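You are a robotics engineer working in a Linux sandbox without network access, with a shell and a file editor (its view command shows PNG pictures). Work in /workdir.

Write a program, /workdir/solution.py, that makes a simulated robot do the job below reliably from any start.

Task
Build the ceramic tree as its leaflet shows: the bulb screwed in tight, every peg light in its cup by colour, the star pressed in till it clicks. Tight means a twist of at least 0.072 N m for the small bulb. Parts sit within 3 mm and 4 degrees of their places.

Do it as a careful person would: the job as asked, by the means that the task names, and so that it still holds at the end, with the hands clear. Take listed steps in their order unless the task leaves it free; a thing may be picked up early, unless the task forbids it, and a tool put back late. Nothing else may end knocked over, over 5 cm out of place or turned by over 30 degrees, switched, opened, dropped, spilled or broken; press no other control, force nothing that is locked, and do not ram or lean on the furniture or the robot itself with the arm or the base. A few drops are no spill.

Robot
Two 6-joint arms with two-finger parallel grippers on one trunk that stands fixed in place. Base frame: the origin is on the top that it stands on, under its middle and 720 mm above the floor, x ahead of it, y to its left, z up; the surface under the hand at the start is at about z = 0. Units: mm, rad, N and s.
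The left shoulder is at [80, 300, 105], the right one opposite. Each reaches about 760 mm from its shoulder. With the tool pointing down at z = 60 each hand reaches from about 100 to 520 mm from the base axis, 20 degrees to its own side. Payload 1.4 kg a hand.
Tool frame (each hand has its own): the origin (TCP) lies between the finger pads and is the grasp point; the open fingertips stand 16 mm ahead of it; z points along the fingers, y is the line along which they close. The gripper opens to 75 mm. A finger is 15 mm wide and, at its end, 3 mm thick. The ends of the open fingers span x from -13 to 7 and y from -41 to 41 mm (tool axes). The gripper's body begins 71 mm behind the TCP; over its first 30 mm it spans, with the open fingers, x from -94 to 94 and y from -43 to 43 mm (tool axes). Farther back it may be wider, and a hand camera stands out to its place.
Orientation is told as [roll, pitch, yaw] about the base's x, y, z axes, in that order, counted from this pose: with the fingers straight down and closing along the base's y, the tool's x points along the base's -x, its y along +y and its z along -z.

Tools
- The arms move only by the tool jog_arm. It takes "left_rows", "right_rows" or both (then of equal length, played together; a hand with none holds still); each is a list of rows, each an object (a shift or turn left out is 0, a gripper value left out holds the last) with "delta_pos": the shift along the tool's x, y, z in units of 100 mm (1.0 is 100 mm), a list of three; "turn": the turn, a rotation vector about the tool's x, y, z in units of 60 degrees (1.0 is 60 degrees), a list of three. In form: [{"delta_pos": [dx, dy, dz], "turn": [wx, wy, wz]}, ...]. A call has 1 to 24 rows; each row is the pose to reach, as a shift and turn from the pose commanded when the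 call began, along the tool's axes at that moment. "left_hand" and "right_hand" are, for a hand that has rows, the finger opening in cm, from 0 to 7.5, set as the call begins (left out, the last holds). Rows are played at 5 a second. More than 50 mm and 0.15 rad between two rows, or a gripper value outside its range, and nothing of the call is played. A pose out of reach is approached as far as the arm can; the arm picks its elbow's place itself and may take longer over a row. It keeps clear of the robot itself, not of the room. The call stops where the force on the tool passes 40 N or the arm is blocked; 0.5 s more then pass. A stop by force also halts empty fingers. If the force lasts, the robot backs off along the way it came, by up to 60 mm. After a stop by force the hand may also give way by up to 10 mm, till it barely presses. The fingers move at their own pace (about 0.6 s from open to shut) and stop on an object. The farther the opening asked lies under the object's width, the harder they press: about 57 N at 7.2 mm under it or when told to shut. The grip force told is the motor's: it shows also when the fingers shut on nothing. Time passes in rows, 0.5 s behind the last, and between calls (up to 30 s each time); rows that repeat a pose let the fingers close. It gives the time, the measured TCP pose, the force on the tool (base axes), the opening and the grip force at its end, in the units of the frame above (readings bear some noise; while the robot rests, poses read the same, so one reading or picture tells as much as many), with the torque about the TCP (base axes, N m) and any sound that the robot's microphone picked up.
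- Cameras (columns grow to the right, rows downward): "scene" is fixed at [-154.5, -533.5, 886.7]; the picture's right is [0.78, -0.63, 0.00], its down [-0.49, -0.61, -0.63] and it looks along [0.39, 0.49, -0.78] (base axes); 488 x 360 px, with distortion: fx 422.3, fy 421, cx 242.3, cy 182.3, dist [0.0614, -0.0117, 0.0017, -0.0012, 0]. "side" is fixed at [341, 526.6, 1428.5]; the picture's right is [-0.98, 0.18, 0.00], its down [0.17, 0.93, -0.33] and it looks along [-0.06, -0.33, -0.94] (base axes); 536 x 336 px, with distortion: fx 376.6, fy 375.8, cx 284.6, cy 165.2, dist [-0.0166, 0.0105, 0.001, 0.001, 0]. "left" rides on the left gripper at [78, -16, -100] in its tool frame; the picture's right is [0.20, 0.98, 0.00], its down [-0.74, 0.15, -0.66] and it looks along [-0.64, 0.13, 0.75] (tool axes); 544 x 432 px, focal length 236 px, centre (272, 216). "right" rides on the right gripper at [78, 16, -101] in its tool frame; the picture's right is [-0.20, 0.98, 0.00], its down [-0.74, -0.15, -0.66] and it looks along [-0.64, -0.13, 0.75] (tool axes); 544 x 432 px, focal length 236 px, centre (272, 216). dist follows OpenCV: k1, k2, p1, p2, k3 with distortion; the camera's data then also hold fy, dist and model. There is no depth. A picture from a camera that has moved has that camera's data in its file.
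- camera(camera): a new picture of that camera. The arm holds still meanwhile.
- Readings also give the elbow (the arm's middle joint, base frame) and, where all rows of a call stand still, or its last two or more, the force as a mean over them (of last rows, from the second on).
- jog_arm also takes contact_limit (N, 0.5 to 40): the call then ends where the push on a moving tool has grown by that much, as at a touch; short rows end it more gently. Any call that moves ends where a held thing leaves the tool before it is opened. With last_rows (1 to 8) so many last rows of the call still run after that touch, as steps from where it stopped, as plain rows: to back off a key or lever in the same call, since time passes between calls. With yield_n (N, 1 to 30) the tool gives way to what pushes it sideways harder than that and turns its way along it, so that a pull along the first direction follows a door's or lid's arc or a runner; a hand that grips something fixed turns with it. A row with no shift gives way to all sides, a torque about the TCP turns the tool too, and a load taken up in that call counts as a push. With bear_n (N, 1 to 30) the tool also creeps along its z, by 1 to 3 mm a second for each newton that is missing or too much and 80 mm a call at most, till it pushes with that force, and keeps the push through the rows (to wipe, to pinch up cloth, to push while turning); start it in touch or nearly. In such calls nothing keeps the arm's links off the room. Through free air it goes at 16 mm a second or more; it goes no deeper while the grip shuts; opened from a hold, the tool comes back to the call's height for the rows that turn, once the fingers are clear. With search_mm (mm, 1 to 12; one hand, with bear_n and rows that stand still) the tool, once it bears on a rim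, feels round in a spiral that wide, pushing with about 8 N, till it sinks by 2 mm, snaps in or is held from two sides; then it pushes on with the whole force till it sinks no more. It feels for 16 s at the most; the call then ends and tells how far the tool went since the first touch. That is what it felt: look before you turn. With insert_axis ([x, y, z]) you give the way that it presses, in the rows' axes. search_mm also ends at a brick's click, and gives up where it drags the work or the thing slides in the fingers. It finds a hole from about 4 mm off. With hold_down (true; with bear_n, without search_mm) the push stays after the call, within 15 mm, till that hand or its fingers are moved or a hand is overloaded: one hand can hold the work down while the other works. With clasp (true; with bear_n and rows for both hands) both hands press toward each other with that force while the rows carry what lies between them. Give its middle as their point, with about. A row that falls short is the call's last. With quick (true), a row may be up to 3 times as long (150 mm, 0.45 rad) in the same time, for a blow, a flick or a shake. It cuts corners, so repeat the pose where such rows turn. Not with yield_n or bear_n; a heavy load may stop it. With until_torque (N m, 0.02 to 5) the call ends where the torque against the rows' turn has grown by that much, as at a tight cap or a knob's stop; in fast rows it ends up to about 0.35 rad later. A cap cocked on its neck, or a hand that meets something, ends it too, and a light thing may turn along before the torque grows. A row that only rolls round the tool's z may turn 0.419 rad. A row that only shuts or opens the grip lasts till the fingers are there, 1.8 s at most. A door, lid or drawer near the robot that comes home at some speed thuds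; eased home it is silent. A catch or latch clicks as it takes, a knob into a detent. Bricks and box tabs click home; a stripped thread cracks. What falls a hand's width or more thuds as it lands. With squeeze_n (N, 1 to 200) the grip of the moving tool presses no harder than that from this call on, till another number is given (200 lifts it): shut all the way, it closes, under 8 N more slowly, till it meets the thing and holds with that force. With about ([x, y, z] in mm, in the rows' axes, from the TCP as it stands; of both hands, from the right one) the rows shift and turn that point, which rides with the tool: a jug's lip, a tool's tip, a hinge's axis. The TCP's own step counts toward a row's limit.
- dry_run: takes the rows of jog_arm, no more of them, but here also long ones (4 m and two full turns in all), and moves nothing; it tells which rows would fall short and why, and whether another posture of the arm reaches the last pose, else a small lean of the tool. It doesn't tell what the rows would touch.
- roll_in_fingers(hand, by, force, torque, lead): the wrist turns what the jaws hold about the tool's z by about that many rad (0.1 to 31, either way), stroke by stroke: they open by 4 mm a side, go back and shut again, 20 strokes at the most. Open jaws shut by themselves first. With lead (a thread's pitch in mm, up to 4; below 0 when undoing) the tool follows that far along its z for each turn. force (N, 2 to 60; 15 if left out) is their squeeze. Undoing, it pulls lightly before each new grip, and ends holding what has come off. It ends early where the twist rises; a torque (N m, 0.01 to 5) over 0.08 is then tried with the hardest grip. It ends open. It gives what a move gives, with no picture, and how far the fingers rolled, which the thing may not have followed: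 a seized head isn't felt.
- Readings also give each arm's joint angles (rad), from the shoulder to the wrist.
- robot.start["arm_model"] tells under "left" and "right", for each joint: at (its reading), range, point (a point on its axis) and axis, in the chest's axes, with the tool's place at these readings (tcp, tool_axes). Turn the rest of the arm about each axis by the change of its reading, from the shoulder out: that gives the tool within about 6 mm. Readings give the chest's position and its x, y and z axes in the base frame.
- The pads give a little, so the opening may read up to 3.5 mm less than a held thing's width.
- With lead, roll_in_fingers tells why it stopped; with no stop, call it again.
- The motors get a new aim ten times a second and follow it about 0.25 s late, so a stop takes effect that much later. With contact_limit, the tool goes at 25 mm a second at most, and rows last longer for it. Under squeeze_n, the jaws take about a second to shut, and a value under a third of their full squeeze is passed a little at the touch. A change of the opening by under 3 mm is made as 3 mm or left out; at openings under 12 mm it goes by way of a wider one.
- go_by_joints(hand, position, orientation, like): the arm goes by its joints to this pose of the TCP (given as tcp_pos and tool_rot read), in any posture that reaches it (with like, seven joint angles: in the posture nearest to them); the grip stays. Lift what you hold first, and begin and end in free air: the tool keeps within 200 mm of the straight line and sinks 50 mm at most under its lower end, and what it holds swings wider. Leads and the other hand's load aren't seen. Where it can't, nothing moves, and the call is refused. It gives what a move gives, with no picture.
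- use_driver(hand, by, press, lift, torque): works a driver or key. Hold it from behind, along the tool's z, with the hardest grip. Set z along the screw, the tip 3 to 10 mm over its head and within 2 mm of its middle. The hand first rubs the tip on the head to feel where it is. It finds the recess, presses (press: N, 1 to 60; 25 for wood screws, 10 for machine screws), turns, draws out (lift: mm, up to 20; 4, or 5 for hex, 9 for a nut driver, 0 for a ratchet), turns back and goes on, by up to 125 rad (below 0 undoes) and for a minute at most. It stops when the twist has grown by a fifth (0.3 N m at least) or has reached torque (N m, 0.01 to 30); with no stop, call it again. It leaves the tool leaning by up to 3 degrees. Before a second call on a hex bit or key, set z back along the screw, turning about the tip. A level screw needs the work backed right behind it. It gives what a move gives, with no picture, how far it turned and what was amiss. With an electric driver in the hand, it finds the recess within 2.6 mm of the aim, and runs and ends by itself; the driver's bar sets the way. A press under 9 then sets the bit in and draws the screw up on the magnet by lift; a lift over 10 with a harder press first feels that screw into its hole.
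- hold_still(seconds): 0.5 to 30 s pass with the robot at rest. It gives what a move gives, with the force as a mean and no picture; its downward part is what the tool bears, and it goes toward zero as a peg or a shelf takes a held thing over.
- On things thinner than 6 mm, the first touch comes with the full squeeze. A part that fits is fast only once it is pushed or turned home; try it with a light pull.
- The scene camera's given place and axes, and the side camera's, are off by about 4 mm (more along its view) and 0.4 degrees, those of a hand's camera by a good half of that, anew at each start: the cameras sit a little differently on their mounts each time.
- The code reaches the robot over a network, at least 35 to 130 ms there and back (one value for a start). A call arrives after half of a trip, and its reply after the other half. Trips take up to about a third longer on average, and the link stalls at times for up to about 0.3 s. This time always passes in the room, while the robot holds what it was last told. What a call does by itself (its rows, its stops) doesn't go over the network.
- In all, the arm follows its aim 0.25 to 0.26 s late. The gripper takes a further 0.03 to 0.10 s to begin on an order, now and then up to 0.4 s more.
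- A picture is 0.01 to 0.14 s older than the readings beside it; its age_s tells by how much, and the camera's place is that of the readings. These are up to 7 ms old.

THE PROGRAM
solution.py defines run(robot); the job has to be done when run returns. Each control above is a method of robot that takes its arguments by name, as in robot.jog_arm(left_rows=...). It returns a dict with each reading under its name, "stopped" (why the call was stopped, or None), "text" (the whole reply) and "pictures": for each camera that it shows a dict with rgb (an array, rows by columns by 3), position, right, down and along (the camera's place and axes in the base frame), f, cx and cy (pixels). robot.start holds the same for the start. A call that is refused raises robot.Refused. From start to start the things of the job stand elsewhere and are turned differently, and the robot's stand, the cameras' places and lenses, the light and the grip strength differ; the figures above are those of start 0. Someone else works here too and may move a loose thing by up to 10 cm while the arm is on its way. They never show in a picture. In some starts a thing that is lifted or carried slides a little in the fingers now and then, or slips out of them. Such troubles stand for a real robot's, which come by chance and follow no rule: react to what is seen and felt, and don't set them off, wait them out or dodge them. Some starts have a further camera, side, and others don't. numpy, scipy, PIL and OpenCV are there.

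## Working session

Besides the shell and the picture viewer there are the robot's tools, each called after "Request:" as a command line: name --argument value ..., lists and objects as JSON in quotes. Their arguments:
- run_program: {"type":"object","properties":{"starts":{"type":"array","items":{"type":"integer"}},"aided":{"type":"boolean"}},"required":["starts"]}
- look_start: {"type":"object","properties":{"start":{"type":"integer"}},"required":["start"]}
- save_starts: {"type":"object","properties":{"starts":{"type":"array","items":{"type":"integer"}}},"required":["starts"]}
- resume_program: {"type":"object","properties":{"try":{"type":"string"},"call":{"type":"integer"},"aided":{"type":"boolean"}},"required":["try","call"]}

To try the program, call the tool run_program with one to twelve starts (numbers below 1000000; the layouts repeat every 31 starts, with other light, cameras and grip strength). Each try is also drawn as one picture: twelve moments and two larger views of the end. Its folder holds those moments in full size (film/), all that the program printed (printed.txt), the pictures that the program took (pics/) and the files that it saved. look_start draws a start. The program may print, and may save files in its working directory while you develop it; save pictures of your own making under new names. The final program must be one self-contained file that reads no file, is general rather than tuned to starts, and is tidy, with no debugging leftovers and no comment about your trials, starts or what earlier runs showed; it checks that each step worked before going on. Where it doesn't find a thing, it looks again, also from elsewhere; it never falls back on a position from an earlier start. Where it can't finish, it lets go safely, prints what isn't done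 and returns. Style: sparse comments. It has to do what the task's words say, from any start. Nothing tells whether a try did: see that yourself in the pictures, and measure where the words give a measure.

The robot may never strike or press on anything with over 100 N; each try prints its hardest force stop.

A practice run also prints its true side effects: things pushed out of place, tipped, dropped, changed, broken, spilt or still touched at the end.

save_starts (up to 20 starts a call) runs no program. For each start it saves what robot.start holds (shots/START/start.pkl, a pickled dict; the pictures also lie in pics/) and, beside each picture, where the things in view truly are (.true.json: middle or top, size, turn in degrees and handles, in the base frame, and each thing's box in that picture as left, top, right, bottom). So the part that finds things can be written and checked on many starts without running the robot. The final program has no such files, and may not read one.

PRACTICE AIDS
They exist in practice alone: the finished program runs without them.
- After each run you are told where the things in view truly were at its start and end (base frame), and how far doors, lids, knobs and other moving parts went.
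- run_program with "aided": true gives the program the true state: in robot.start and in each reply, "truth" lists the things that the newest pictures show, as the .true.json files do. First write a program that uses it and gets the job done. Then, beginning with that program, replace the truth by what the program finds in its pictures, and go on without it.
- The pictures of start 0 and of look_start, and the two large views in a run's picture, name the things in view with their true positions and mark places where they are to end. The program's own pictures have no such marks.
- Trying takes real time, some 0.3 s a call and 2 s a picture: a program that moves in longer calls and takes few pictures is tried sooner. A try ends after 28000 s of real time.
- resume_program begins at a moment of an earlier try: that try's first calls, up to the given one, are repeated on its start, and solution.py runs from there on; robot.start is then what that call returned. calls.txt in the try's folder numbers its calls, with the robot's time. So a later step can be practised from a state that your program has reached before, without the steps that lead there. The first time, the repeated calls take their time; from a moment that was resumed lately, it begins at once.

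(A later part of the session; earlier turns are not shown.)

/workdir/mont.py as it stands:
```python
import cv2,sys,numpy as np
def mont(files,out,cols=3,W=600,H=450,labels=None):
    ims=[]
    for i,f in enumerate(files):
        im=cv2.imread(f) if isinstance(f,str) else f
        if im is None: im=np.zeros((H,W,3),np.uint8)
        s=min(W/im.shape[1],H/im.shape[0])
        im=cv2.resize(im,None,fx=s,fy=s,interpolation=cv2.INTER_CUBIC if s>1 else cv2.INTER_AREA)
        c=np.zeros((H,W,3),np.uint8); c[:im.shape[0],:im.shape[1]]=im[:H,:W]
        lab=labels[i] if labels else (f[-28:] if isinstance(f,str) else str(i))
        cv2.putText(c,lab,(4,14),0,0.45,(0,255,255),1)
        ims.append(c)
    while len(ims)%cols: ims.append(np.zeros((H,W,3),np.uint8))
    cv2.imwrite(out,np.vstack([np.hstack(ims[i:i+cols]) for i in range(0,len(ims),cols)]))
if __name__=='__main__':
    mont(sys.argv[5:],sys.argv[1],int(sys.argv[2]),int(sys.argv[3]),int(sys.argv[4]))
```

```bash
cd /workdir && cat src/40_calib.py src/45_find.py xd.py xk.py tail.py
```

```text
# ---------------------------------------------------------------- calibration

STIFFNESS = np.array([80.0, 80, 80, 10, 10, 10])  # N m / rad
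# An arm's errors: twist of its base, joint offsets, give per N m, play, twist of its camera.
ARM_USUAL = np.r_[np.zeros(12), 0.001, 0.0005, 0.0004, 0.0057, 0.0096, 0.005, -0.001, np.zeros(11)]
ARM_DOUBT = np.r_[12, 12, 4, [0.02] * 3, [0.04] * 6, [0.0004] * 3, [0.002] * 3,
                  0.001, [0.0005] * 5, [2] * 3, [0.004] * 3]
BOARD_DOUBT = np.array([40, 40, 0.01, 1e-5, 1e-5, 0.1])
VIEW_DOUBT = np.array([0.3, 0.3, 0.3, 0.001, 0.001, 0.001])


class Linkage:
    """Where an arm's tool and camera truly are at given joint readings."""

    def __init__(self, base, mount):
        self.base, self.mount = base, mount
        self.errors = ARM_USUAL

    def footing(self):
        return self.base + self.errors[:3], rot(self.errors[3:6])

    def causes(self, q, strain=0.0, play=0.0):
        return np.stack(np.broadcast_arrays(1.0, weight_torque(self.base, q) - STIFFNESS * strain, play), -2)

    def bent(self, q, *load):
        return q + (self.causes(q, *load) * self.errors[6:24].reshape(3, 6)).sum(-2)

    def tool(self, q, *load):
        return compose(self.footing(), forward(0, self.bent(q, *load)))

    def joints(self, pose):
        """The readings at which the tool truly has this pose."""
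        bent = inverse(0, compose(invert(self.footing()), pose))
        q = bent
        for _ in range(2):
            q = q + bent - self.bent(q)
        return q

    def camera_mount(self):
        return nudged(self.mount, self.errors[24:])

    def eye(self, state):
        return compose(self.tool(*state), self.camera_mount())

    def eye_slopes(self, state):
        (p, R), eye = self.tool(*state), self.eye(state)[0]
        J = carry(eye - p) @ np.kron(np.eye(2), self.footing()[1]) @ jacobian(0, self.bent(*state))
        return np.hstack([carry(eye - self.footing()[0]), *(J * c for c in self.causes(*state)),
                          np.kron(np.eye(2), R)])


class Calibration:
    """Learns both arms' errors and the boards' places from the boards' edges."""

    def __init__(self, arms, boards):
        self.arms, self.boards = arms, boards
        self.guesses = [board.pose for board in boards]
        self.information = np.diag(np.r_[np.tile(ARM_DOUBT, 2), np.tile(BOARD_DOUBT, 2)] ** -2.0)
        self.values = np.r_[ARM_USUAL, ARM_USUAL, np.zeros(12)]
        n = len(ARM_DOUBT)
        self.slots = {arms[0]: slice(0, n), arms[1]: slice(n, 2 * n),
                      boards[0]: slice(2 * n, 2 * n + 6), boards[1]: slice(2 * n + 6, 2 * n + 12)}

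    def adopt(self, x, views):
        n = len(self.values)
        self.values = x[:n].copy()
        for arm in self.arms:
            arm.errors = self.values[self.slots[arm]]
        for board, guess in zip(self.boards, self.guesses):
            board.pose = nudged(guess, x[self.slots[board]])
        for view, own in zip(views, x[n:].reshape(-1, 6)):
            view.eye = nudged(view.arm.eye(view.state), own)

    def learn(self, views, reaches):
        """Returns the share of the edges found that agree with the result."""
        n = len(self.values)
        first = np.r_[self.values, np.zeros(6 * len(views))]
        prior = np.diag(np.r_[np.zeros(n), np.tile(VIEW_DOUBT, len(views)) ** -2.0])
        prior[:n, :n] = self.information
        x = first.copy()
        for reach in reaches:
            found = [(k, view, board, view.match(board.shape.edges(view, board.pose), board.pose, reach))
                     for k, view in enumerate(views) for board in self.boards]
            found = [item for item in found if len(item[3]) >= 8]
            for tolerance in tolerances(reach):
                H, g = prior.copy(), prior @ (x - first)
                slopes = [view.arm.eye_slopes(view.state) for view in views]
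                for k, view, board, pairs in found:
                    lever = -carry(board.pose[0] - view.eye[0])
                    B = np.zeros((6, len(x)))
                    B[:, self.slots[board]] = np.eye(6)
                    B[:, self.slots[view.arm]] = lever @ slopes[k]
                    B[:, n + 6 * k:n + 6 * k + 6] = lever
                    Hk, gk = view.equations(pairs, board.pose, tolerance)
                    H += B.T @ Hk @ B
                    g += B.T @ gk
                x -= np.linalg.solve(H, g)
                self.adopt(x, views)
        self.information = H[:n, :n] - H[:n, n:] @ np.linalg.solve(H[n:, n:], H[n:, :n])
        misses = [view.misses(pairs, board.pose)[0] for _, view, board, pairs in found]
        return np.mean(abs(np.concatenate(misses + [[9]])) < 0.7)

    def fix_boards(self):
        self.information[-12:, -12:] += 1e4 * np.diag(np.tile([1, 1, 1, 1e4, 1e4, 1e4], 2))


# ---------------------------------------------------------------- finding parts

def likeness(shape, pose, view):
    """How well a part's silhouette overlaps its colour in a picture, and the share of it in view."""
    middle = pose[0] + shape.middle * pose[1][:, 2]
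    distance = norm(middle - view.eye[0])
    if distance > 520 + 3 * shape.radius or (abs(view.project(middle) - view.centre) > view.centre + 60).any():
        return 0.0, 0.0
    hulls = [view.project(pose[0] + piece @ pose[1].T) for piece in shape.body]
    corners, pad = np.vstack(hulls), int((0.4 * shape.radius + 2.5) * view.f / distance) + 1
    if abs(corners).max() > 1200:
        return 0.0, 0.0
    low = np.floor(corners.min(0)) - pad
    size = (corners.max(0) + pad + 2 - low).astype(int)
    mask = np.zeros(size[::-1], 'u1')
    for hull in hulls:
        hull = hull - 0.6 * unit(hull - hull.mean(0))
        cv2.fillConvexPoly(mask, cv2.convexHull(((hull - low) * 16).astype('i4')), 1, shift=4)
    labels = cv2.warpAffine(view.labels, np.c_[np.eye(2), -low], size, flags=cv2.INTER_NEAREST)
    near = cv2.distanceTransform(1 - mask, cv2.DIST_L2, 3) <= pad
    colour = near & (labels & shape.colour > 0)
    seen = (mask > 0) & (labels > 0) & (colour | (labels & DIM == 0) | (labels & GREEN > 0))
    return (seen & colour).sum() / max((seen | colour).sum(), 12), seen.sum() / max(mask.sum(), 1)


def lying(shape, middle, direction):
    R = pointing(heading(direction)) @ spin(2, np.pi / 2)
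    return middle - shape.middle * R[:, 2], R


def doubt_about(shape, pose, shift, rise, tilt, turn):
    return carry(-shape.middle * pose[1][:, 2]) @ np.diag([shift, shift, rise, tilt, tilt, turn])


def right_way(shape, pose, views, trust=1.0):
    """The given pose or, if its outline fits the pictures better, that of a lamp lying the other way round."""
    if upright(pose) or shape is STAR:
        return pose
    axis = pose[1][:, 2]
    turned = [lying(shape, pose[0] + z * axis, np.arctan2(-axis[1], -axis[0])) for z in (shape.middle, shape.height - shape.middle)]
    turned = [fit(shape, p, views, doubt_about(shape, p, 3, 0.4, 0.05, 0.2), (6, 4, 2, 2)) for p in turned]
    hits = np.array([sum(agreement(shape, p, view, 0.7)[0] for view in views) for p in (pose, *turned)])
    return (pose, *turned)[np.argmax(hits * [trust, 1, 1])]


def blobs(shape, view):
    """The middles of patches in a part's colour and about its size."""
    mask = (view.labels & shape.colour > 0).astype('u1')
    mask = cv2.morphologyEx(mask, cv2.MORPH_OPEN, np.ones((5, 5) if shape.radius > 10 else (2, 2)))
    _, _, stats, middles = cv2.connectedComponentsWithStats(mask)
    for area, pixel in zip(stats[1:, 4], middles[1:]):
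        point = view.ground(pixel, BOARD_TOP + shape.middle / 2)
        size = area * ((point - view.eye[0]) @ view.eye[1][:, 2] / view.f / shape.radius) ** 2
        if area > 14 and 0.6 < size < 14 and norm(point - view.eye[0]) < 560:
            yield pixel


def guesses(room, shape, view, pixel):
    """The ways in which a part could rest at a pixel, as (pose, seat)."""
    found = [(seat.pose(), seat) for seat in room.stores(shape)
             if norm(view.ground(pixel, seat.pose()[0][2] + shape.middle) - seat.pose()[0] - shape.middle * UP) < 12 + shape.radius]
    for floor in (0, BOARD_TOP):
        for height in (shape.middle,) if isinstance(shape, Tier) else (shape.middle, shape.width / 2):
            middle = view.ground(pixel, floor + height)
            if room.floor(middle) != floor or not room.on_table(middle):
                continue
            if height == shape.middle:
                turns = rad(np.arange(0, 180, 30)) if shape is STAR else [0]
                found += [(standing(middle - height * UP, a), None) for a in turns]
            else:
                found += [(lying(shape, middle, a), None) for a in rad(np.arange(0, 360, 20))]
    return found


def climbed(score, pose, radius):
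    best = score(pose)
    for step in radius * np.array([0.4, 0.4, 0.2, 0.2, 0.1, 0.05])[:6 if radius > 20 else 3]:
        for offset in step * heading(np.arange(6) * np.pi / 3):
            if (value := score(shifted(pose, offset))) > best:
                best, pose = value, shifted(pose, offset)
    return pose


def fit_tier(room, tier, rough, views):
    """Tries the turns of the scalloped rim, then finds which scallops bear the cups."""
    def score(pose):
        return sum(agreement(tier, pose, view)[0] for view in views)

    def cups_seen(pose):
        labels = np.array([view.colours(pose[0] + tier.lips @ pose[1].T) for view in views])
        return np.sum(labels & GREEN == 0) - np.sum(labels == 0) - np.sum(labels & GREEN > 0)

    foot = rough[0] * [1, 1, 0] + max(room.floor(p) for p in circle(tier.rim / 2, 0, 8, rough[0])) * UP
    level = len({room.floor(p) for p in circle(tier.rim, 0, 12, foot)}) == 1
    doubt = np.diag([8, 8, 0.3, 0.004, 0.004, 0.15] if level else [8, 8, 2.5, 0.07, 0.07, 0.15])
    pose = max((fit(tier, standing(foot, a), views, doubt, (16, 9, 5, 3)) for a in rad([0, 10, 20])), key=score)
    pose = max(((pose[0], pose[1] @ spin(2, k * np.pi / 6)) for k in range(12 // tier.turns)), key=cups_seen)
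    return fit(tier, pose, views, doubt, (3, 2))


def credit(room, shape, pose, views, skip=None):
    """How well a part shows at a pose, in the views that have it in sight; None if none has."""
    middle, values = pose[0] + shape.middle * pose[1][:, 2], []
    for view in views:
        value, share = likeness(shape, pose, view)
        if share > (0.35 if isinstance(shape, Tier) else 0.6) and room.in_sight(view.eye[0], middle, skip):
            if isinstance(shape, Tier):
                hits, count = agreement(shape, pose, view, 1.5)
                value = min(value, hits / max(count, 30) + 0.1)
            values.append(value)
    return np.percentile(values, 60) if values else None


def find(room, shape, views):
    """Looks for the parts of one shape whose places aren't known."""
    known = [part for part in room.parts if part.shape is shape and not part.lost] + room.in_hand(shape)
    missing, candidates = PARTS.count(shape) - len(known), []
    spots = [(view, pixel) for view in views for pixel in blobs(shape, view)] if missing else []
    for view, pixel in sorted(spots, key=lambda s: norm(s[0].ground(s[1], 20) - s[0].eye[0])):
        taken = [part for part in room.parts if not part.lost] + [c[1] for c in candidates] + [room.stand]
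        ray = np.array([view.ground(pixel, z) for z in np.arange(2, min(220, view.eye[0][2] - 20), 4)])
        options = guesses(room, shape, view, pixel)
        if not options or room.distances(ray, np.zeros(len(ray)), [t for t in taken if t.shape.colour & shape.colour]).min(initial=9) < 2:
            continue
        near = sorted((v for v in views if likeness(shape, options[0][0], v)[1] > 0.3 or v is view),
                      key=lambda v: norm(v.eye[0] - options[0][0][0]))[:6]

        def score(pose):
            return sum(np.prod(likeness(shape, pose, v)) for v in near)

        options = sorted(options, key=lambda option: -score(option[0]))
        options = [o for o in options if o[1]] + [o for o in options if not o[1]][:4]
        results = []
        for pose, seat in options:
            if isinstance(shape, Tier):
                pose = fit_tier(room, shape, climbed(score, pose, shape.radius), near)
            elif not seat:
                doubt = doubt_about(shape, pose, 3, 0.4, 0.05, 0.02 if upright(pose) else 0.3)
                pose = fit(shape, climbed(score, pose, shape.radius), near, doubt, (4, 2, 2))
            results.append((score(pose) * (1.08 if seat else 1), Thing(shape, pose, seat)))
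        part = max(results, key=lambda result: result[0])[1]
        part.pose = right_way(shape, part.pose, near)
        middle = part.point(shape.middle)
        free = room.distances(middle[None], np.zeros(1), taken + room.fixed).min() > 2
        if free and (value := credit(room, shape, part.pose, near) or 0) > 0.5:
            candidates.append((value + 0.02 * score(part.pose), part))
    for _, part in sorted(candidates, key=lambda c: -c[0])[:missing]:
        ghosts = [ghost for ghost in room.parts if ghost.shape is shape and ghost.lost]
        if ghosts:
            room.parts.remove(min(ghosts, key=lambda ghost: norm(ghost.pose[0] - part.pose[0])))
        room.parts.append(part)


def _n(j): return j.robot.count()
_print=print
def print(*a,**k):
    s=' '.join(str(x) for x in a)
    if k.get('file') or any(w in s for w in('TROUBLE','not finished','calls ','FETCH','SEARCH','SOUND')): _print(s[:130],**k)
    if not globals().get('__name__')=='old':
        with open('trace.txt','a') as f: f.write(s+'\n')
    else: _print(s)
def _desc(p):
    c=p.point(p.shape.height/2);a=p.pose[1][:,2];t=np.degrees(angle(a))
    return f"{p.shape.name[:3]}{p.shape.name.split()[-1][:1]}({c[0]:.0f},{c[1]:.0f},{c[2]:.0f}"+(' S' if p.seat else f" T{t:.0f}")+')'
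def _tw(t): return '['+' '.join(f'{x:.1f}' for x in t[:3])+'|'+' '.join(f'{x:.1f}' for x in np.degrees(t[3:]))+']'
def _wrap(cls,name,before=None,after=None):
    f=getattr(cls,name)
    def g(s,*a,**k):
        c=before(s,*a,**k) if before else None
        r=f(s,*a,**k)
        if after: after(s,c,r,*a,**k)
        return r
    setattr(cls,name,g)
_wrap(Job,'survey',after=lambda s,c,r:print('survey',_n(s),len(s.room.parts),' '.join(_desc(p) for p in s.room.parts)))
_wrap(Job,'take',before=lambda s,arm,part,grip:print(f'#{_n(s)} TAKE',arm.side,_desc(part),'az',grip[0]*10,'tilt',grip[1]*7.5-90),
      after=lambda s,c,r,arm,*a:print('   width',arm.width))
_wrap(Job,'measure_held',before=lambda s,arm,v:arm.held.pose,
      after=lambda s,c,r,arm,v:print(f'   #{_n(s)} held',_tw(carry(PAD-c[0])@gap(arm.held.pose,c)),agreement(arm.held.shape,arm.held.pose,v.from_tool(),.7)))
_wrap(Job,'locate',before=lambda s,host,v:host.pose,after=lambda s,c,r,host,v:print('   host',_tw(gap(r,c)),agreement(host.shape,r,v,.7),round(np.degrees(yaw_of(r[1])),1)))
_wrap(Job,'put',before=lambda s,arm,seat:print(f'#{_n(s)} PUT',arm.side,seat.pose()[0].round(),'built' if seat in s.built else 'relay'))
_wrap(Job,'lower',before=lambda s,arm,seat,tool:print(f'   #{_n(s)} above',_tw(arm.miss(tool(seat.depth+3),arm.held.pose[0]))),
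      after=lambda s,c,r,arm,seat,tool:print(f'   #{_n(s)} down',_tw(arm.miss(tool(0),arm.held.pose[0])),arm.reply[arm.side+'_wrist_force']))
_wrap(Job,'check',after=lambda s,c,r,arm,part,seat:print(f'   #{_n(s)} check',_tw(s.off),s.value) if seat.host else 0)
_wrap(Job,'recover',before=lambda s,t:print(f'#{_n(s)} TROUBLE',t,*((_tw(s.off),s.value) if 'sit right' in str(t) else ())))
_wrap(Job,'straighten',before=lambda s,t:print(f'#{_n(s)} STRAIGHT',_tw(gap(t.seat.pose(),t.pose))))
_wrap(Arm,'bear',after=lambda s,c,r,f:print('   bear',f,s.pose()[0].round(1),s.reply[s.side+'_wrist_force']))
_wrap(Job,'fetch',before=lambda s,p:print(f'#{_n(s)} FETCH',_desc(p)))
_wrap(Job,'inspect',after=lambda s,c,r:print(f'#{_n(s)} inspected',[_desc(p) for p in s.room.parts if p.lost]))
_wrap(Job,'search',before=lambda s,shape:print(f'#{_n(s)} SEARCH',shape.name))
def _note(s,c,r,reply):
    for k in reply:
        if 'sound' in k or 'hear' in k: print('   SOUND',s.robot.count(),reply[k])
_wrap(Arm,'note',after=_note)
def _state(j):
    def th(t): return t and (t.shape.name,t.pose,'built' if t.seat in j.built else 'store' if t.seat else None,t.lost)
    A=[dict({k:copy.deepcopy(v) for k,v in a.__dict__.items() if k not in('robot','reply','held')},held=th(a.held)) for a in j.arms]
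    c=j.calibration
    return copy.deepcopy(dict(arms=A,values=c.values,information=c.information,guesses=c.guesses,parts=[th(p) for p in j.room.parts],busy=j.busy and j.busy.side))
def _restore(robot,S):
    def th(t):
        if not t: return None
        p=Thing([s for s in PARTS if s.name==t[0]][0],t[1]);p.kind=t[2];p.lost=t[3];return p
    init=Arm.__init__;todo=list(S['arms'])
    def make(a,robot,side): a.__dict__.update(todo.pop(0));a.robot=robot;a.held=th(a.held);a.reply=robot.start
    Arm.__init__=make;j=Job(robot);Arm.__init__=init
    B=[Thing(WORK_BOARD,S['guesses'][0]),Thing(PARTS_BOARD,S['guesses'][1])];c=j.calibration=Calibration(j.arms,B);c.information=S['information'];c.adopt(S['values'],[])
    j.room=Room(j.arms,B);j.room.parts=[th(t) for t in S['parts']];j.busy=next((a for a in j.arms if a.side==S['busy']),None)
    for p in j.room.parts:
        if p.kind=='store': p.seat=min(j.room.racks+list(j.room.holders.values()),key=lambda s:norm(s.pose()[0]-p.pose[0]))
    fill=Room.filling
    def filling(room,seat):
        for p in room.parts:
            if getattr(p,'kind',0)=='built' and p.seat is None and norm(p.pose[0]-seat.pose()[0])<9 and seat in j.built and p.shape is j.wanted: p.seat=seat;p.kind=None
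        return fill(room,seat)
    Room.filling=filling;j.survey=lambda:None
    inst=j.install
    def install(shape,seats): j.wanted=shape;inst(shape,seats)
    j.install=install
    return j
CK={}
for _m in('take','put','tighten'): _wrap(Job,_m,before=lambda s,*a:CK.__setitem__(_n(s),_state(s)))
import pickle, time, traceback, copy
np.set_printoptions(precision=2, suppress=True, linewidth=200)
class Rec:
    offset = 0
    def count(s): return len(s.log) + s.offset
    def __init__(s, r): s.r = r; s.start = r.start; s.Refused = r.Refused; s.log = []
    def __getattr__(s, n):
        def f(**k):
            try: o = getattr(s.r, n)(**k)
            except s.Refused as e: s.log.append((n, k, str(e))); raise
            c = dict(o)
            if c.get('pictures'): c['pictures'] = {h: dict(p, rgb=cv2.imencode('.png', p['rgb'])[1]) for h, p in c['pictures'].items()}
            s.log.append((n, k, c)); return o
        return f
_run = run
def run(robot):
    if type(robot).__name__ == 'Replay': return _run(robot)
    r = Rec(robot)
    try: _run(r)
    except Exception: traceback.print_exc(file=__import__('sys').stdout)
    finally:
        print('calls', len(r.log), 'pics', sum(l[0] == 'camera' for l in r.log), 'cpu', round(time.process_time()))
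        pickle.dump(globals().get('CK'), open('ckpt.pkl', 'wb'))
        pickle.dump(dict(start=r.start, log=r.log), open('rec.pkl', 'wb'))
```

```bash
cd /workdir && ls runs | tail -20; cat t22.py; cat t23.py; cat sim.py; cat dev.py | head -120
```

```text
017_start31
017_start32
017_start33
017_start36
017_start37
017_start39
017_start41
017_start43
017_start46
017_start47
017_start48
017_start49
018_start11
018_start26
018_start31
018_start36
018_start47
018_start48
018_start49
018_start9
from dev import *
d=sys.argv[1];names=sys.argv[2].split(',');lo,hi=(int(x) for x in sys.argv[3:5])
R=Replay(d);last={}
for i,(n,k,o) in enumerate(R.log):
    if isinstance(o,str) or not lo<=i<=hi: continue
    for t in o.get('truth') or []:
        if any(x in t['name'] for x in names):
            s=(tuple(t['centre']),t['tilt'],t['yaw'])
            key=t['name']
            if s not in last.setdefault(key,[]): print(i+1,t['name'],*s);last[key].append(s)
from dev import *
d=sys.argv[1];R=Replay(d);ims=[];sc=float(sys.argv[2]);box=[int(x) for x in sys.argv[3].split(',')]
cams=[i+1 for i,l in enumerate(R.log) if l[0]=='camera']
for n in sys.argv[4:]:
    n=min(cams,key=lambda c:abs(c-int(n)));p=list(R.log[n-1][2]['pictures'].values())[0];im=cv2.imdecode(p['rgb'],1)[box[1]:box[3],box[0]:box[2],::-1]
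    im=cv2.resize(im,None,fx=sc,fy=sc,interpolation=cv2.INTER_CUBIC).copy();cv2.putText(im,str(n),(5,20),0,.7,(0,255,255),2);ims.append(im)
w=max(1,1400//ims[0].shape[1]);ims+= [ims[0]*0]*(-len(ims)%w if len(ims)>w else 0)
cv2.imwrite('v/a.png',np.vstack([np.hstack(ims[i:i+w]) for i in range(0,len(ims),w)]))
"""Plans the whole job on saved states with a perfect robot and perfect sight."""
import dev
from dev import *
G=dev.__dict__
exec(open('xk.py').read().split('CK={}')[0],G)
LOG=[];J=[None]
def glide(a,corners,*x,**k):
    for q in corners: assert np.isfinite(q).all()
    a.q=a.aim=np.array(corners[-1]);a.play=0*a.play
def settle(a,goal,*x,**k):
    q=a.joints(goal)
    if leeway(q)<0: raise Trouble('settle out of range')
    glide(a,[q])
def grip(a,o,*x,**k):
    a.width=o;a.reply={a.side+'_finger_force':0}
    if o==0:
        c=compose(a.pose(),(PAD,np.eye(3)))[0];a.width=min(J[0].room.parts,key=lambda p:norm(p.point(p.shape.waist)-c)).shape.width-1
Arm.glide,Arm.settle,Arm.grip=glide,settle,grip
def look(j,arm):
    for p in j.room.parts: p.lost=False
Job.look=look;Job.locate=lambda j,h,v:h.pose;Job.press=lambda j,a:True;Job.screwed=lambda *a:0
G['fit']=lambda s,g,*a:g;G['right_way']=lambda s,p,*a:p;G['credit']=lambda *a:None
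def stroke(j,arm,bulb,turns,sq):
    bulb.pose=shifted(j.room.stand.pose,BULB_HOME*UP);return [.3,.3]
Job.stroke=stroke
def wrapm(name,before):
    f=getattr(Job,name)
    def g(s,*a,**k): LOG.append(before(s,*a));return f(s,*a,**k)
    setattr(Job,name,g)
wrapm('recover',lambda s,t:f'!!{t}!!');wrapm('fetch',lambda s,p:f'FETCH{describe(p)}')
def _take(s,a,p,g):
    c=grip_costs(s.room,a,p.shape,p.pose,30)[g];return f"{a.side[0]}{p.shape.name[:3]}{c:.0f}"+(describe(p) if c>12 else '')
wrapm('take',_take);wrapm('put',lambda s,a,seat:f">{placing(s.room,a,a.held,seat)[1]:.0f}"+('' if seat in s.built else 'RELAY'))
def load(n):
    d,S=pickle.load(open(f'states/{n}.pkl','rb'));j=G['_restore'](Replay(d),S);J[0]=j;LOG.clear()
    for a in j.arms: a.q=a.aim=mirrored(PARKED,a)
    return j
if __name__=='__main__':
    for n in sys.argv[1:]:
        j=load(n);t0=time.time()
        try: j.build();j.withdraw();r='ok'
        except Trouble as t: r=f'FAIL {t}'
        out=[]
        for x in LOG:
            if x not in out[-2:] or x[0] not in '!F': out.append(x)
        print(n,r,f'{time.time()-t0:.0f}s',' '.join(out).replace(' >','>'),flush=True)
import glob,pickle,time,json,sys
exec(''.join(open(f).read() for f in sorted(glob.glob('/workdir/src/*.py'))))
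from mont import mont
np.set_printoptions(precision=3,suppress=True,linewidth=200)
def campose(pic): return np.array(pic['position'],float),Rotation.from_matrix(np.array([pic['right'],pic['down'],pic['along']]).T).as_matrix()
def toolpose(r,h): return np.array(r[h+'_tcp_pos'],float),Rotation.from_euler('xyz',r[h+'_tool_rot']).as_matrix()@DOWNWARD
PAL={WOOD:(60,110,150),TABLE:(150,130,90),DARK:(50,50,50),PALE:(255,255,255),GREEN:(0,160,0),RED:(0,0,255),ORANGE:(0,128,255),YELLOW:(0,255,255),BLUE:(255,0,0)}
def labimg(v):
    o=np.zeros(v.labels.shape+(3,),'u1');o[:]=(255,0,255)
    for b,c in PAL.items(): o[v.labels&b>0]=c
    return o
def overlay(v,items,sc=2,reach=2,box=None):
    im=cv2.resize(v.rgb[...,::-1].clip(0,255).astype('u1'),None,fx=sc,fy=sc,interpolation=cv2.INTER_CUBIC)
    def dot(u,c,r=12):
        if abs(u).max()<900: cv2.circle(im,tuple(int(a) for a in ((u+.5)*sc-.5)*16),r,c,-1,cv2.LINE_AA,4)
    for sh,pose in items:
        E=sh.edges(v,pose)
        for u in v.project(pose[0]+E[:,:3]@pose[1].T): dot(u,(255,0,255))
        for p in v.match(E,pose,reach): dot(p[3:5]*v.f+v.centre,(255,255,0),14)
    if box is not None:
        c,r=box; u=((v.project(np.array(c,float))+.5)*sc).astype(int); r=int(r*sc)
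        im=cv2.copyMakeBorder(im,r,r,r,r,cv2.BORDER_CONSTANT); u=np.clip(u,0,[im.shape[1]-2*r,im.shape[0]-2*r]); im=im[u[1]:u[1]+2*r,u[0]:u[0]+2*r]
    return im
class End(BaseException): pass
class Replay:
    replay=True
    class Refused(Exception): pass
    def count(s): return s.i
    def __init__(s,d,stop=None):
        D=pickle.load(open(d+'/rec.pkl','rb'));s.start=D['start'];s.log=D['log'];s.i=0;s.stop=stop
    def __getattr__(s,n):
        def f(**k):
            if s.i>=len(s.log) or s.i==s.stop: raise End('end of log')
            m,kk,o=s.log[s.i]
            if m!=n: raise End(f'diverged at {s.i}: {n} vs {m}')
            s.i+=1
            if isinstance(o,str): raise s.Refused(o)
            o=dict(o)
            if o.get('pictures'): o['pictures']={h:dict(p,rgb=cv2.imdecode(p['rgb'],1)) for h,p in o['pictures'].items()}
            return o
        return f
def logviews(d):
    """Rebuilds arms and views from a recorded run."""
    R=Replay(d);arms={h:Arm(R,h) for h in('left','right')};V=[]
    for i,(n,k,o) in enumerate(R.log):
        if isinstance(o,str): continue
        if n=='camera':
            if k['camera'] in arms:
                R.i=i;v=arms[k['camera']].look();v.call=i+1;V.append(v)
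            continue
        if n=='dry_run': continue
        for h,a in arms.items():
            if n=='go_by_joints' and k['hand']==h: a.aim=inverse(a.base,(np.array(k['position']),Rotation.from_euler('xyz',k['orientation']).as_matrix()@DOWNWARD))
            elif n=='jog_arm' and h+'_rows' in k:
                r=k[h+'_rows'][-1];a.aim=inverse(a.base,compose(forward(a.base,a.aim),(np.array(r['delta_pos'])*100,rot(np.array(r['turn'])*rad(60)))))
            elif k.get('hand')!=h: continue
            a.note(o)
    return list(arms.values()),V
def calibrated(d,n=22):
    arms,V=logviews(d);B=[rough_board(WORK_BOARD,V[:n],1),rough_board(PARTS_BOARD,V[:n],-1)];C=Calibration(arms,B);C.learn(V[:n],(50,30,14,6,3,2))
    return arms,V,C
NAMES={'large tree tier':LARGE,'medium tree tier':MEDIUM,'small tree tier':SMALL,'small bulb':BULB,'red peg light':RED_PEG,'blue peg light':BLUE_PEG,'yellow peg light':YELLOW_PEG,'orange peg light':ORANGE_PEG}
def truths(n):
    T={}
    for f in glob.glob(f'/workdir/shots/{n}/pics/*.true.json'):
        for o in json.load(open(f))['things']: T[o['name'],tuple(o['centre'])]=o
    return list(T.values())
def nominal(wx=355,wy=245,pb=(375,-340,0)):
    R=Replay('/workdir/runs/012_start3');arms=[Arm(R,h) for h in('left','right')]
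    for a in arms: a.q=mirrored(PARKED,a)
    return arms,Room(arms,[Thing(WORK_BOARD,standing([wx,wy,0])),Thing(PARTS_BOARD,standing([pb[0],pb[1],0],pb[2]))])
def showc(c): return ''.join('.' if not np.isfinite(x) else str(int(x)) if x<10 else '#' for x in c)
NAMES['yellow star']=STAR
def describe(p):
    c=p.point(p.shape.height/2);a=p.pose[1][:,2];t=np.degrees(angle(a))
    return f"{p.shape.name[:3]}{p.shape.name.split()[-1][:1]}({c[0]:.0f},{c[1]:.0f},{c[2]:.1f}"+(' S' if p.seat else f" T{t:.0f} y{np.degrees(np.arctan2(a[1],a[0]) if t>30 else yaw_of(p.pose[1])):.0f}")+')'
def compare(room,n):
    T=[o for o in truths(n) if o['name'] in NAMES];D=[]
    for o in T:
        P=[p for p in room.parts if p.shape is NAMES[o['name']]]
        if not P: print('  MISSING',o['name'],o['centre']);continue
        p=min(P,key=lambda p:norm(p.point(p.shape.height/2)-o['centre']));D.append((o,p,p.point(p.shape.height/2)-o['centre']))
    A=np.array([[[1,0,-o['centre'][1]],[0,1,o['centre'][0]]] for o,_,_ in D],float);d=np.array([x[2][:2] for x in D]);ok=norm(d-np.median(d,0),axis=1)<12
    x=np.linalg.lstsq(A[ok].reshape(-1,3),d[ok].ravel(),rcond=None)[0];worst=0
    for (o,p,e),a in zip(D,A):
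        e=e-np.r_[a@x,0];t=np.degrees(angle(p.pose[1][:,2]))-o['tilt']
        y=np.degrees(wrap(yaw_of(p.pose[1])-x[2]-rad(o['yaw']),2*np.pi/p.shape.turns)) if isinstance(p.shape,Tier) else 0
        if norm(e)>(2.5 if p.shape is not STAR else 4) or abs(t)>7 or abs(y)>2: print('  OFF',o['name'],o['centre'],o['tilt'],e.round(1),round(t),round(y,1))
        else: worst=max(worst,norm(e))
    print('start',n,'found',len(room.parts),'of 18; frame',(x*[1,1,1e3]).round(1),'worst',round(worst,1))

def rerun(d,stop=None,hook=None,quiet=True):
    """Replays a run with its own code; returns its globals and its Job."""
    import io,contextlib
    G={'__name__':'old'};exec(open(d+'/solution.py').read(),G);R=Replay(d,stop);J=[];f=G['Job'].__init__
    def init(s,r): f(s,r);J.append(s)
    G['Job'].__init__=init;G['_n']=lambda j:j.robot.i
    if hook: hook(G)
    try:
        with contextlib.redirect_stdout(io.StringIO() if quiet else sys.stdout): G['_run'](R)
    except End as e: print(e)
    return G,J[0]
def heldview(l):
    a=Linkage(l['base'],l['mount']);a.errors=l['errors'];a.grey=l['grey'];a.width=l['opening'];a.sign=1 if l['side']=='left' else -1
    return View(dict(rgb=l['rgb'],f=l['f']),a,l['state']),[s for s in PARTS if s.name==l['name']][0]
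```

```bash
cd /workdir && head -40 runs/018_*26*/trace.txt | cut -c1-200; echo; head -70 runs/018_*31*/trace.txt | cut -c1-200
```

```text
survey 52 18 lart(375,403,43 T0) medt(383,-280,41 T0) smat(359,50,43 T0) stas(371,-413,42 S) bulb(338,-395,21 T90) redl(246,304,16 T91) redl(247,159,26 T1) redl(229,443,26 T3) yell(184,-239,27 T2) yel
#52 TAKE right bulb(338,-395,21 T90) az 90 tilt 60.0
   #60 held [-0.0 0.0 0.3|-0.2 0.5 -0.4] [38 59]
   width 21.1
#60 PUT right [234.  85.  51.] built
   #64 held [0.5 0.2 -0.3|0.3 -2.2 0.6] [37 59]
   host [1.1 -0.4 -0.1|-0.1 0.0 -0.0] [54 82] -0.3
   #67 held [6.1 -0.3 0.3|-0.4 12.4 -0.4] [33 69]
   host [1.0 -0.4 -0.6|-0.1 0.0 -0.0] [38 80] -0.3
   #76 held [-4.9 0.4 -1.3|-0.0 -12.0 -0.1] [29 52]
   host [1.2 -2.0 0.1|0.1 0.0 0.0] [ 71 100] -0.3
   #85 held [8.0 -1.0 0.2|-0.1 3.2 -0.5] [30 71]
   host [1.4 -1.3 -0.7|-0.0 0.0 0.0] [39 84] -0.3
   #93 above [2.4 -2.5 -1.9|-0.6 0.2 -0.5]
#104 TROUBLE the bulb did not go in
#105 PUT right [234.  85.  51.] built
   #107 held [8.0 -0.2 -5.1|0.0 -27.2 -0.2] [38 96]
   host [0.5 -2.2 0.3|0.0 0.1 0.0] [ 68 111] -0.3
#107 TROUBLE the bulb has turned in the fingers
#107 PUT right [234.  85.  51.] built
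#110 TROUBLE the right arm stopped: stopped in row 8 (right hand): the held thing left the tool; the commanded pose is now the measured one
#111 SEARCH bulb
#117 TAKE right bulb(285,-407,35 T3) az 300 tilt -7.5
#120 TROUBLE the bulb has moved
#120 FETCH bulb(358,-616,11 T91)
#123 TROUBLE the bulb has moved
#123 FETCH bulb(684,-603,25 T0)
#123 TROUBLE no grip brings the bulb to its place
#123 FETCH bulb(684,-603,25 T0)
#123 TROUBLE no grip brings the bulb to its place
#123 FETCH bulb(684,-603,25 T0)
#123 TROUBLE no grip brings the bulb to its place
#123 FETCH bulb(684,-603,25 T0)
#123 TROUBLE no grip brings the bulb to its place
#123 FETCH bulb(684,-603,25 T0)
#123 TROUBLE no grip brings the bulb to its place
#123 FETCH bulb(684,-603,25 T0)
#123 TROUBLE no grip brings the bulb to its place
#123 FETCH bulb(684,-603,25 T0)
#123 TROUBLE no grip brings the bulb to its place

survey 52 18 lart(390,363,43 T0) medt(429,-262,41 T0) smat(461,108,43 T0) stas(432,-409,42 S) bulb(391,-416,22 T95) redl(267,297,29 S) redl(305,172,27 T1) redl(236,506,6 T91) yell(272,-374,28 S) yell(
#52 FETCH bulb(391,-416,22 T95)
#71 SEARCH bulb
#73 FETCH bulb(390,-415,21 T93)
#89 TAKE right bulb(349,-77,15 T95) az 280 tilt -75.0
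#93 TROUBLE the bulb has moved
#93 TAKE right bulb(356,-77,14 T88) az 90 tilt 60.0
   #105 held [-0.6 1.3 0.1|0.3 1.4 0.4] [20 60]
   width 21.0
#105 PUT right [292.  89.  51.] built
   #110 held [1.2 0.2 3.6|-0.2 0.7 -0.2] [37 60]
   host [0.6 -0.4 -0.2|0.0 0.1 0.0] [31 59] 0.0
   #112 held [0.3 -0.0 0.1|-0.3 0.4 -0.4] [37 62]
   host [-0.4 -0.1 -0.1|0.0 0.0 0.0] [39 88] 0.0
   #119 above [0.3 -0.3 0.1|0.1 0.0 0.1]
   #125 down [0.4 -0.2 -1.4|0.2 -0.1 0.3] [-0.3, 1.0, -0.6]
   host [0.1 0.0 0.1|-0.0 0.1 0.0] [ 70 131] 0.0
   #128 check [-1.1 0.5 1.3|-5.3 -1.5 -0.0] 0.5948644793152639
   host [-0.5 -1.2 -0.0|-0.2 0.1 0.0] [158 203] 0.0
   screw #146 5.0 0.02 0.03 6
   host [-0.0 0.1 -0.2|-0.3 0.2 0.0] [187 190] 0.0
   screw #157 4.1 0.01 0.02 6
   host [0.0 0.0 -0.2|-0.3 0.2 0.0] [187 190] 0.0
   screw #168 1.3 0.02 0.00 6
   host [-0.2 -0.3 -0.0|-0.2 0.2 0.0] [185 188] 0.0
   screw #178 0.4 0.01 -0.01 12
   host [-0.0 0.1 -0.3|-0.3 0.2 0.0] [184 188] 0.0
   screw #188 -3.6 0.02 0.01 15
   host [-0.2 -0.0 -0.3|-0.2 0.2 0.0] [175 190] 0.0
   screw #200 -6.1 0.02 0.03 18
   host [0.2 0.2 0.0|-0.3 0.2 0.0] [169 183] 0.0
   screw #212 -7.6 0.05 0.03 21
   host [-0.0 0.1 0.1|-0.3 0.2 0.0] [159 181] 0.0
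   screw #222 -8.9 0.01 0.09 21
   host [-0.2 0.5 -0.1|-0.2 0.2 0.0] [165 184] 0.0
   screw #231 -9.0 0.05 0.06 21
   host [-0.4 0.1 -0.3|-0.3 0.1 0.0] [158 186] 0.0
   screw #243 -8.7 -0.02 0.02 21
   host [0.1 0.2 -0.1|-0.3 0.2 0.0] [167 184] 0.0
   screw #254 -9.7 0.03 0.05 21
#261 TROUBLE the left arm stopped: stopped in row 9 (left hand): the held thing left the tool; the commanded pose is now the measured one
#263 TROUBLE there is no room to turn the bulb
The tree is not finished: there is no room to turn the bulb.
calls 265 pics 45 cpu 63
```

```bash
cd /workdir && python3 t22.py runs/018_start26 bulb 50 125; echo; python3 t22.py runs/018_start31 bulb 50 265; python3 t23.py runs/018_start26 2 170,130,400,360 60 64 67 76 85 107 111; cp v/a.png v/b.png; python3 t23.py runs/018_start31 2 170,130,400,360 105 110 112 128 131 146 157 168 188 212 254 263
```

```text
51 small bulb (352.0, -392.0, 21.0) 90 -91.0
58 small bulb (352.0, -392.0, 21.0) 90 -90.0
59 small bulb (350.0, -391.0, 48.0) 89 -82.0
61 small bulb (264.0, -251.0, 150.0) 78 -86.0
62 small bulb (307.0, -50.0, 139.0) 39 -72.0
63 small bulb (242.0, 86.0, 102.0) 0 -65.0
113 small bulb (246.0, 86.0, 75.0) 0 -117.0

55 small bulb (393.0, -416.0, 21.0) 94 31.0
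60 small bulb (393.0, -415.0, 21.0) 94 35.0
82 small bulb (392.0, -414.0, 21.0) 94 46.0
83 small bulb (394.0, -414.0, 48.0) 94 63.0
84 small bulb (241.0, -206.0, 122.0) 108 59.0
85 small bulb (355.0, -79.0, 40.0) 93 95.0
86 small bulb (355.0, -79.0, 15.0) 93 95.0
87 small bulb (355.0, -79.0, 11.0) 94 94.0
103 small bulb (355.0, -78.0, 11.0) 94 92.0
104 small bulb (354.0, -79.0, 38.0) 94 91.0
106 small bulb (355.0, -78.0, 68.0) 94 91.0
107 small bulb (351.0, -34.0, 135.0) 110 147.0
108 small bulb (329.0, 34.0, 119.0) 150 175.0
109 small bulb (296.0, 88.0, 107.0) 176 -166.0
111 small bulb (295.0, 88.0, 88.0) 175 -166.0
113 small bulb (294.0, 89.0, 87.0) 175 -166.0
114 small bulb (294.0, 88.0, 87.0) 175 -166.0
115 small bulb (294.0, 90.0, 87.0) 175 -166.0
120 small bulb (294.0, 89.0, 84.0) 175 -166.0
121 small bulb (294.0, 90.0, 81.0) 175 -166.0
122 small bulb (294.0, 89.0, 80.0) 175 -166.0
126 small bulb (295.0, 93.0, 75.0) 157 -161.0
127 small bulb (295.0, 93.0, 75.0) 160 -161.0
138 small bulb (296.0, 93.0, 75.0) 158 -162.0
139 small bulb (300.0, 89.0, 75.0) 159 144.0
140 small bulb (301.0, 86.0, 75.0) 160 108.0
141 small bulb (297.0, 82.0, 75.0) 160 54.0
142 small bulb (293.0, 81.0, 75.0) 159 18.0
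143 small bulb (294.0, 80.0, 75.0) 155 17.0
144 small bulb (298.0, 79.0, 75.0) 152 17.0
145 small bulb (319.0, 88.0, 65.0) 90 40.0
147 small bulb (319.0, 88.0, 65.0) 90 45.0
149 small bulb (316.0, 87.0, 65.0) 96 23.0
150 small bulb (316.0, 86.0, 65.0) 98 20.0
154 small bulb (414.0, 78.0, 20.0) 86 12.0
```

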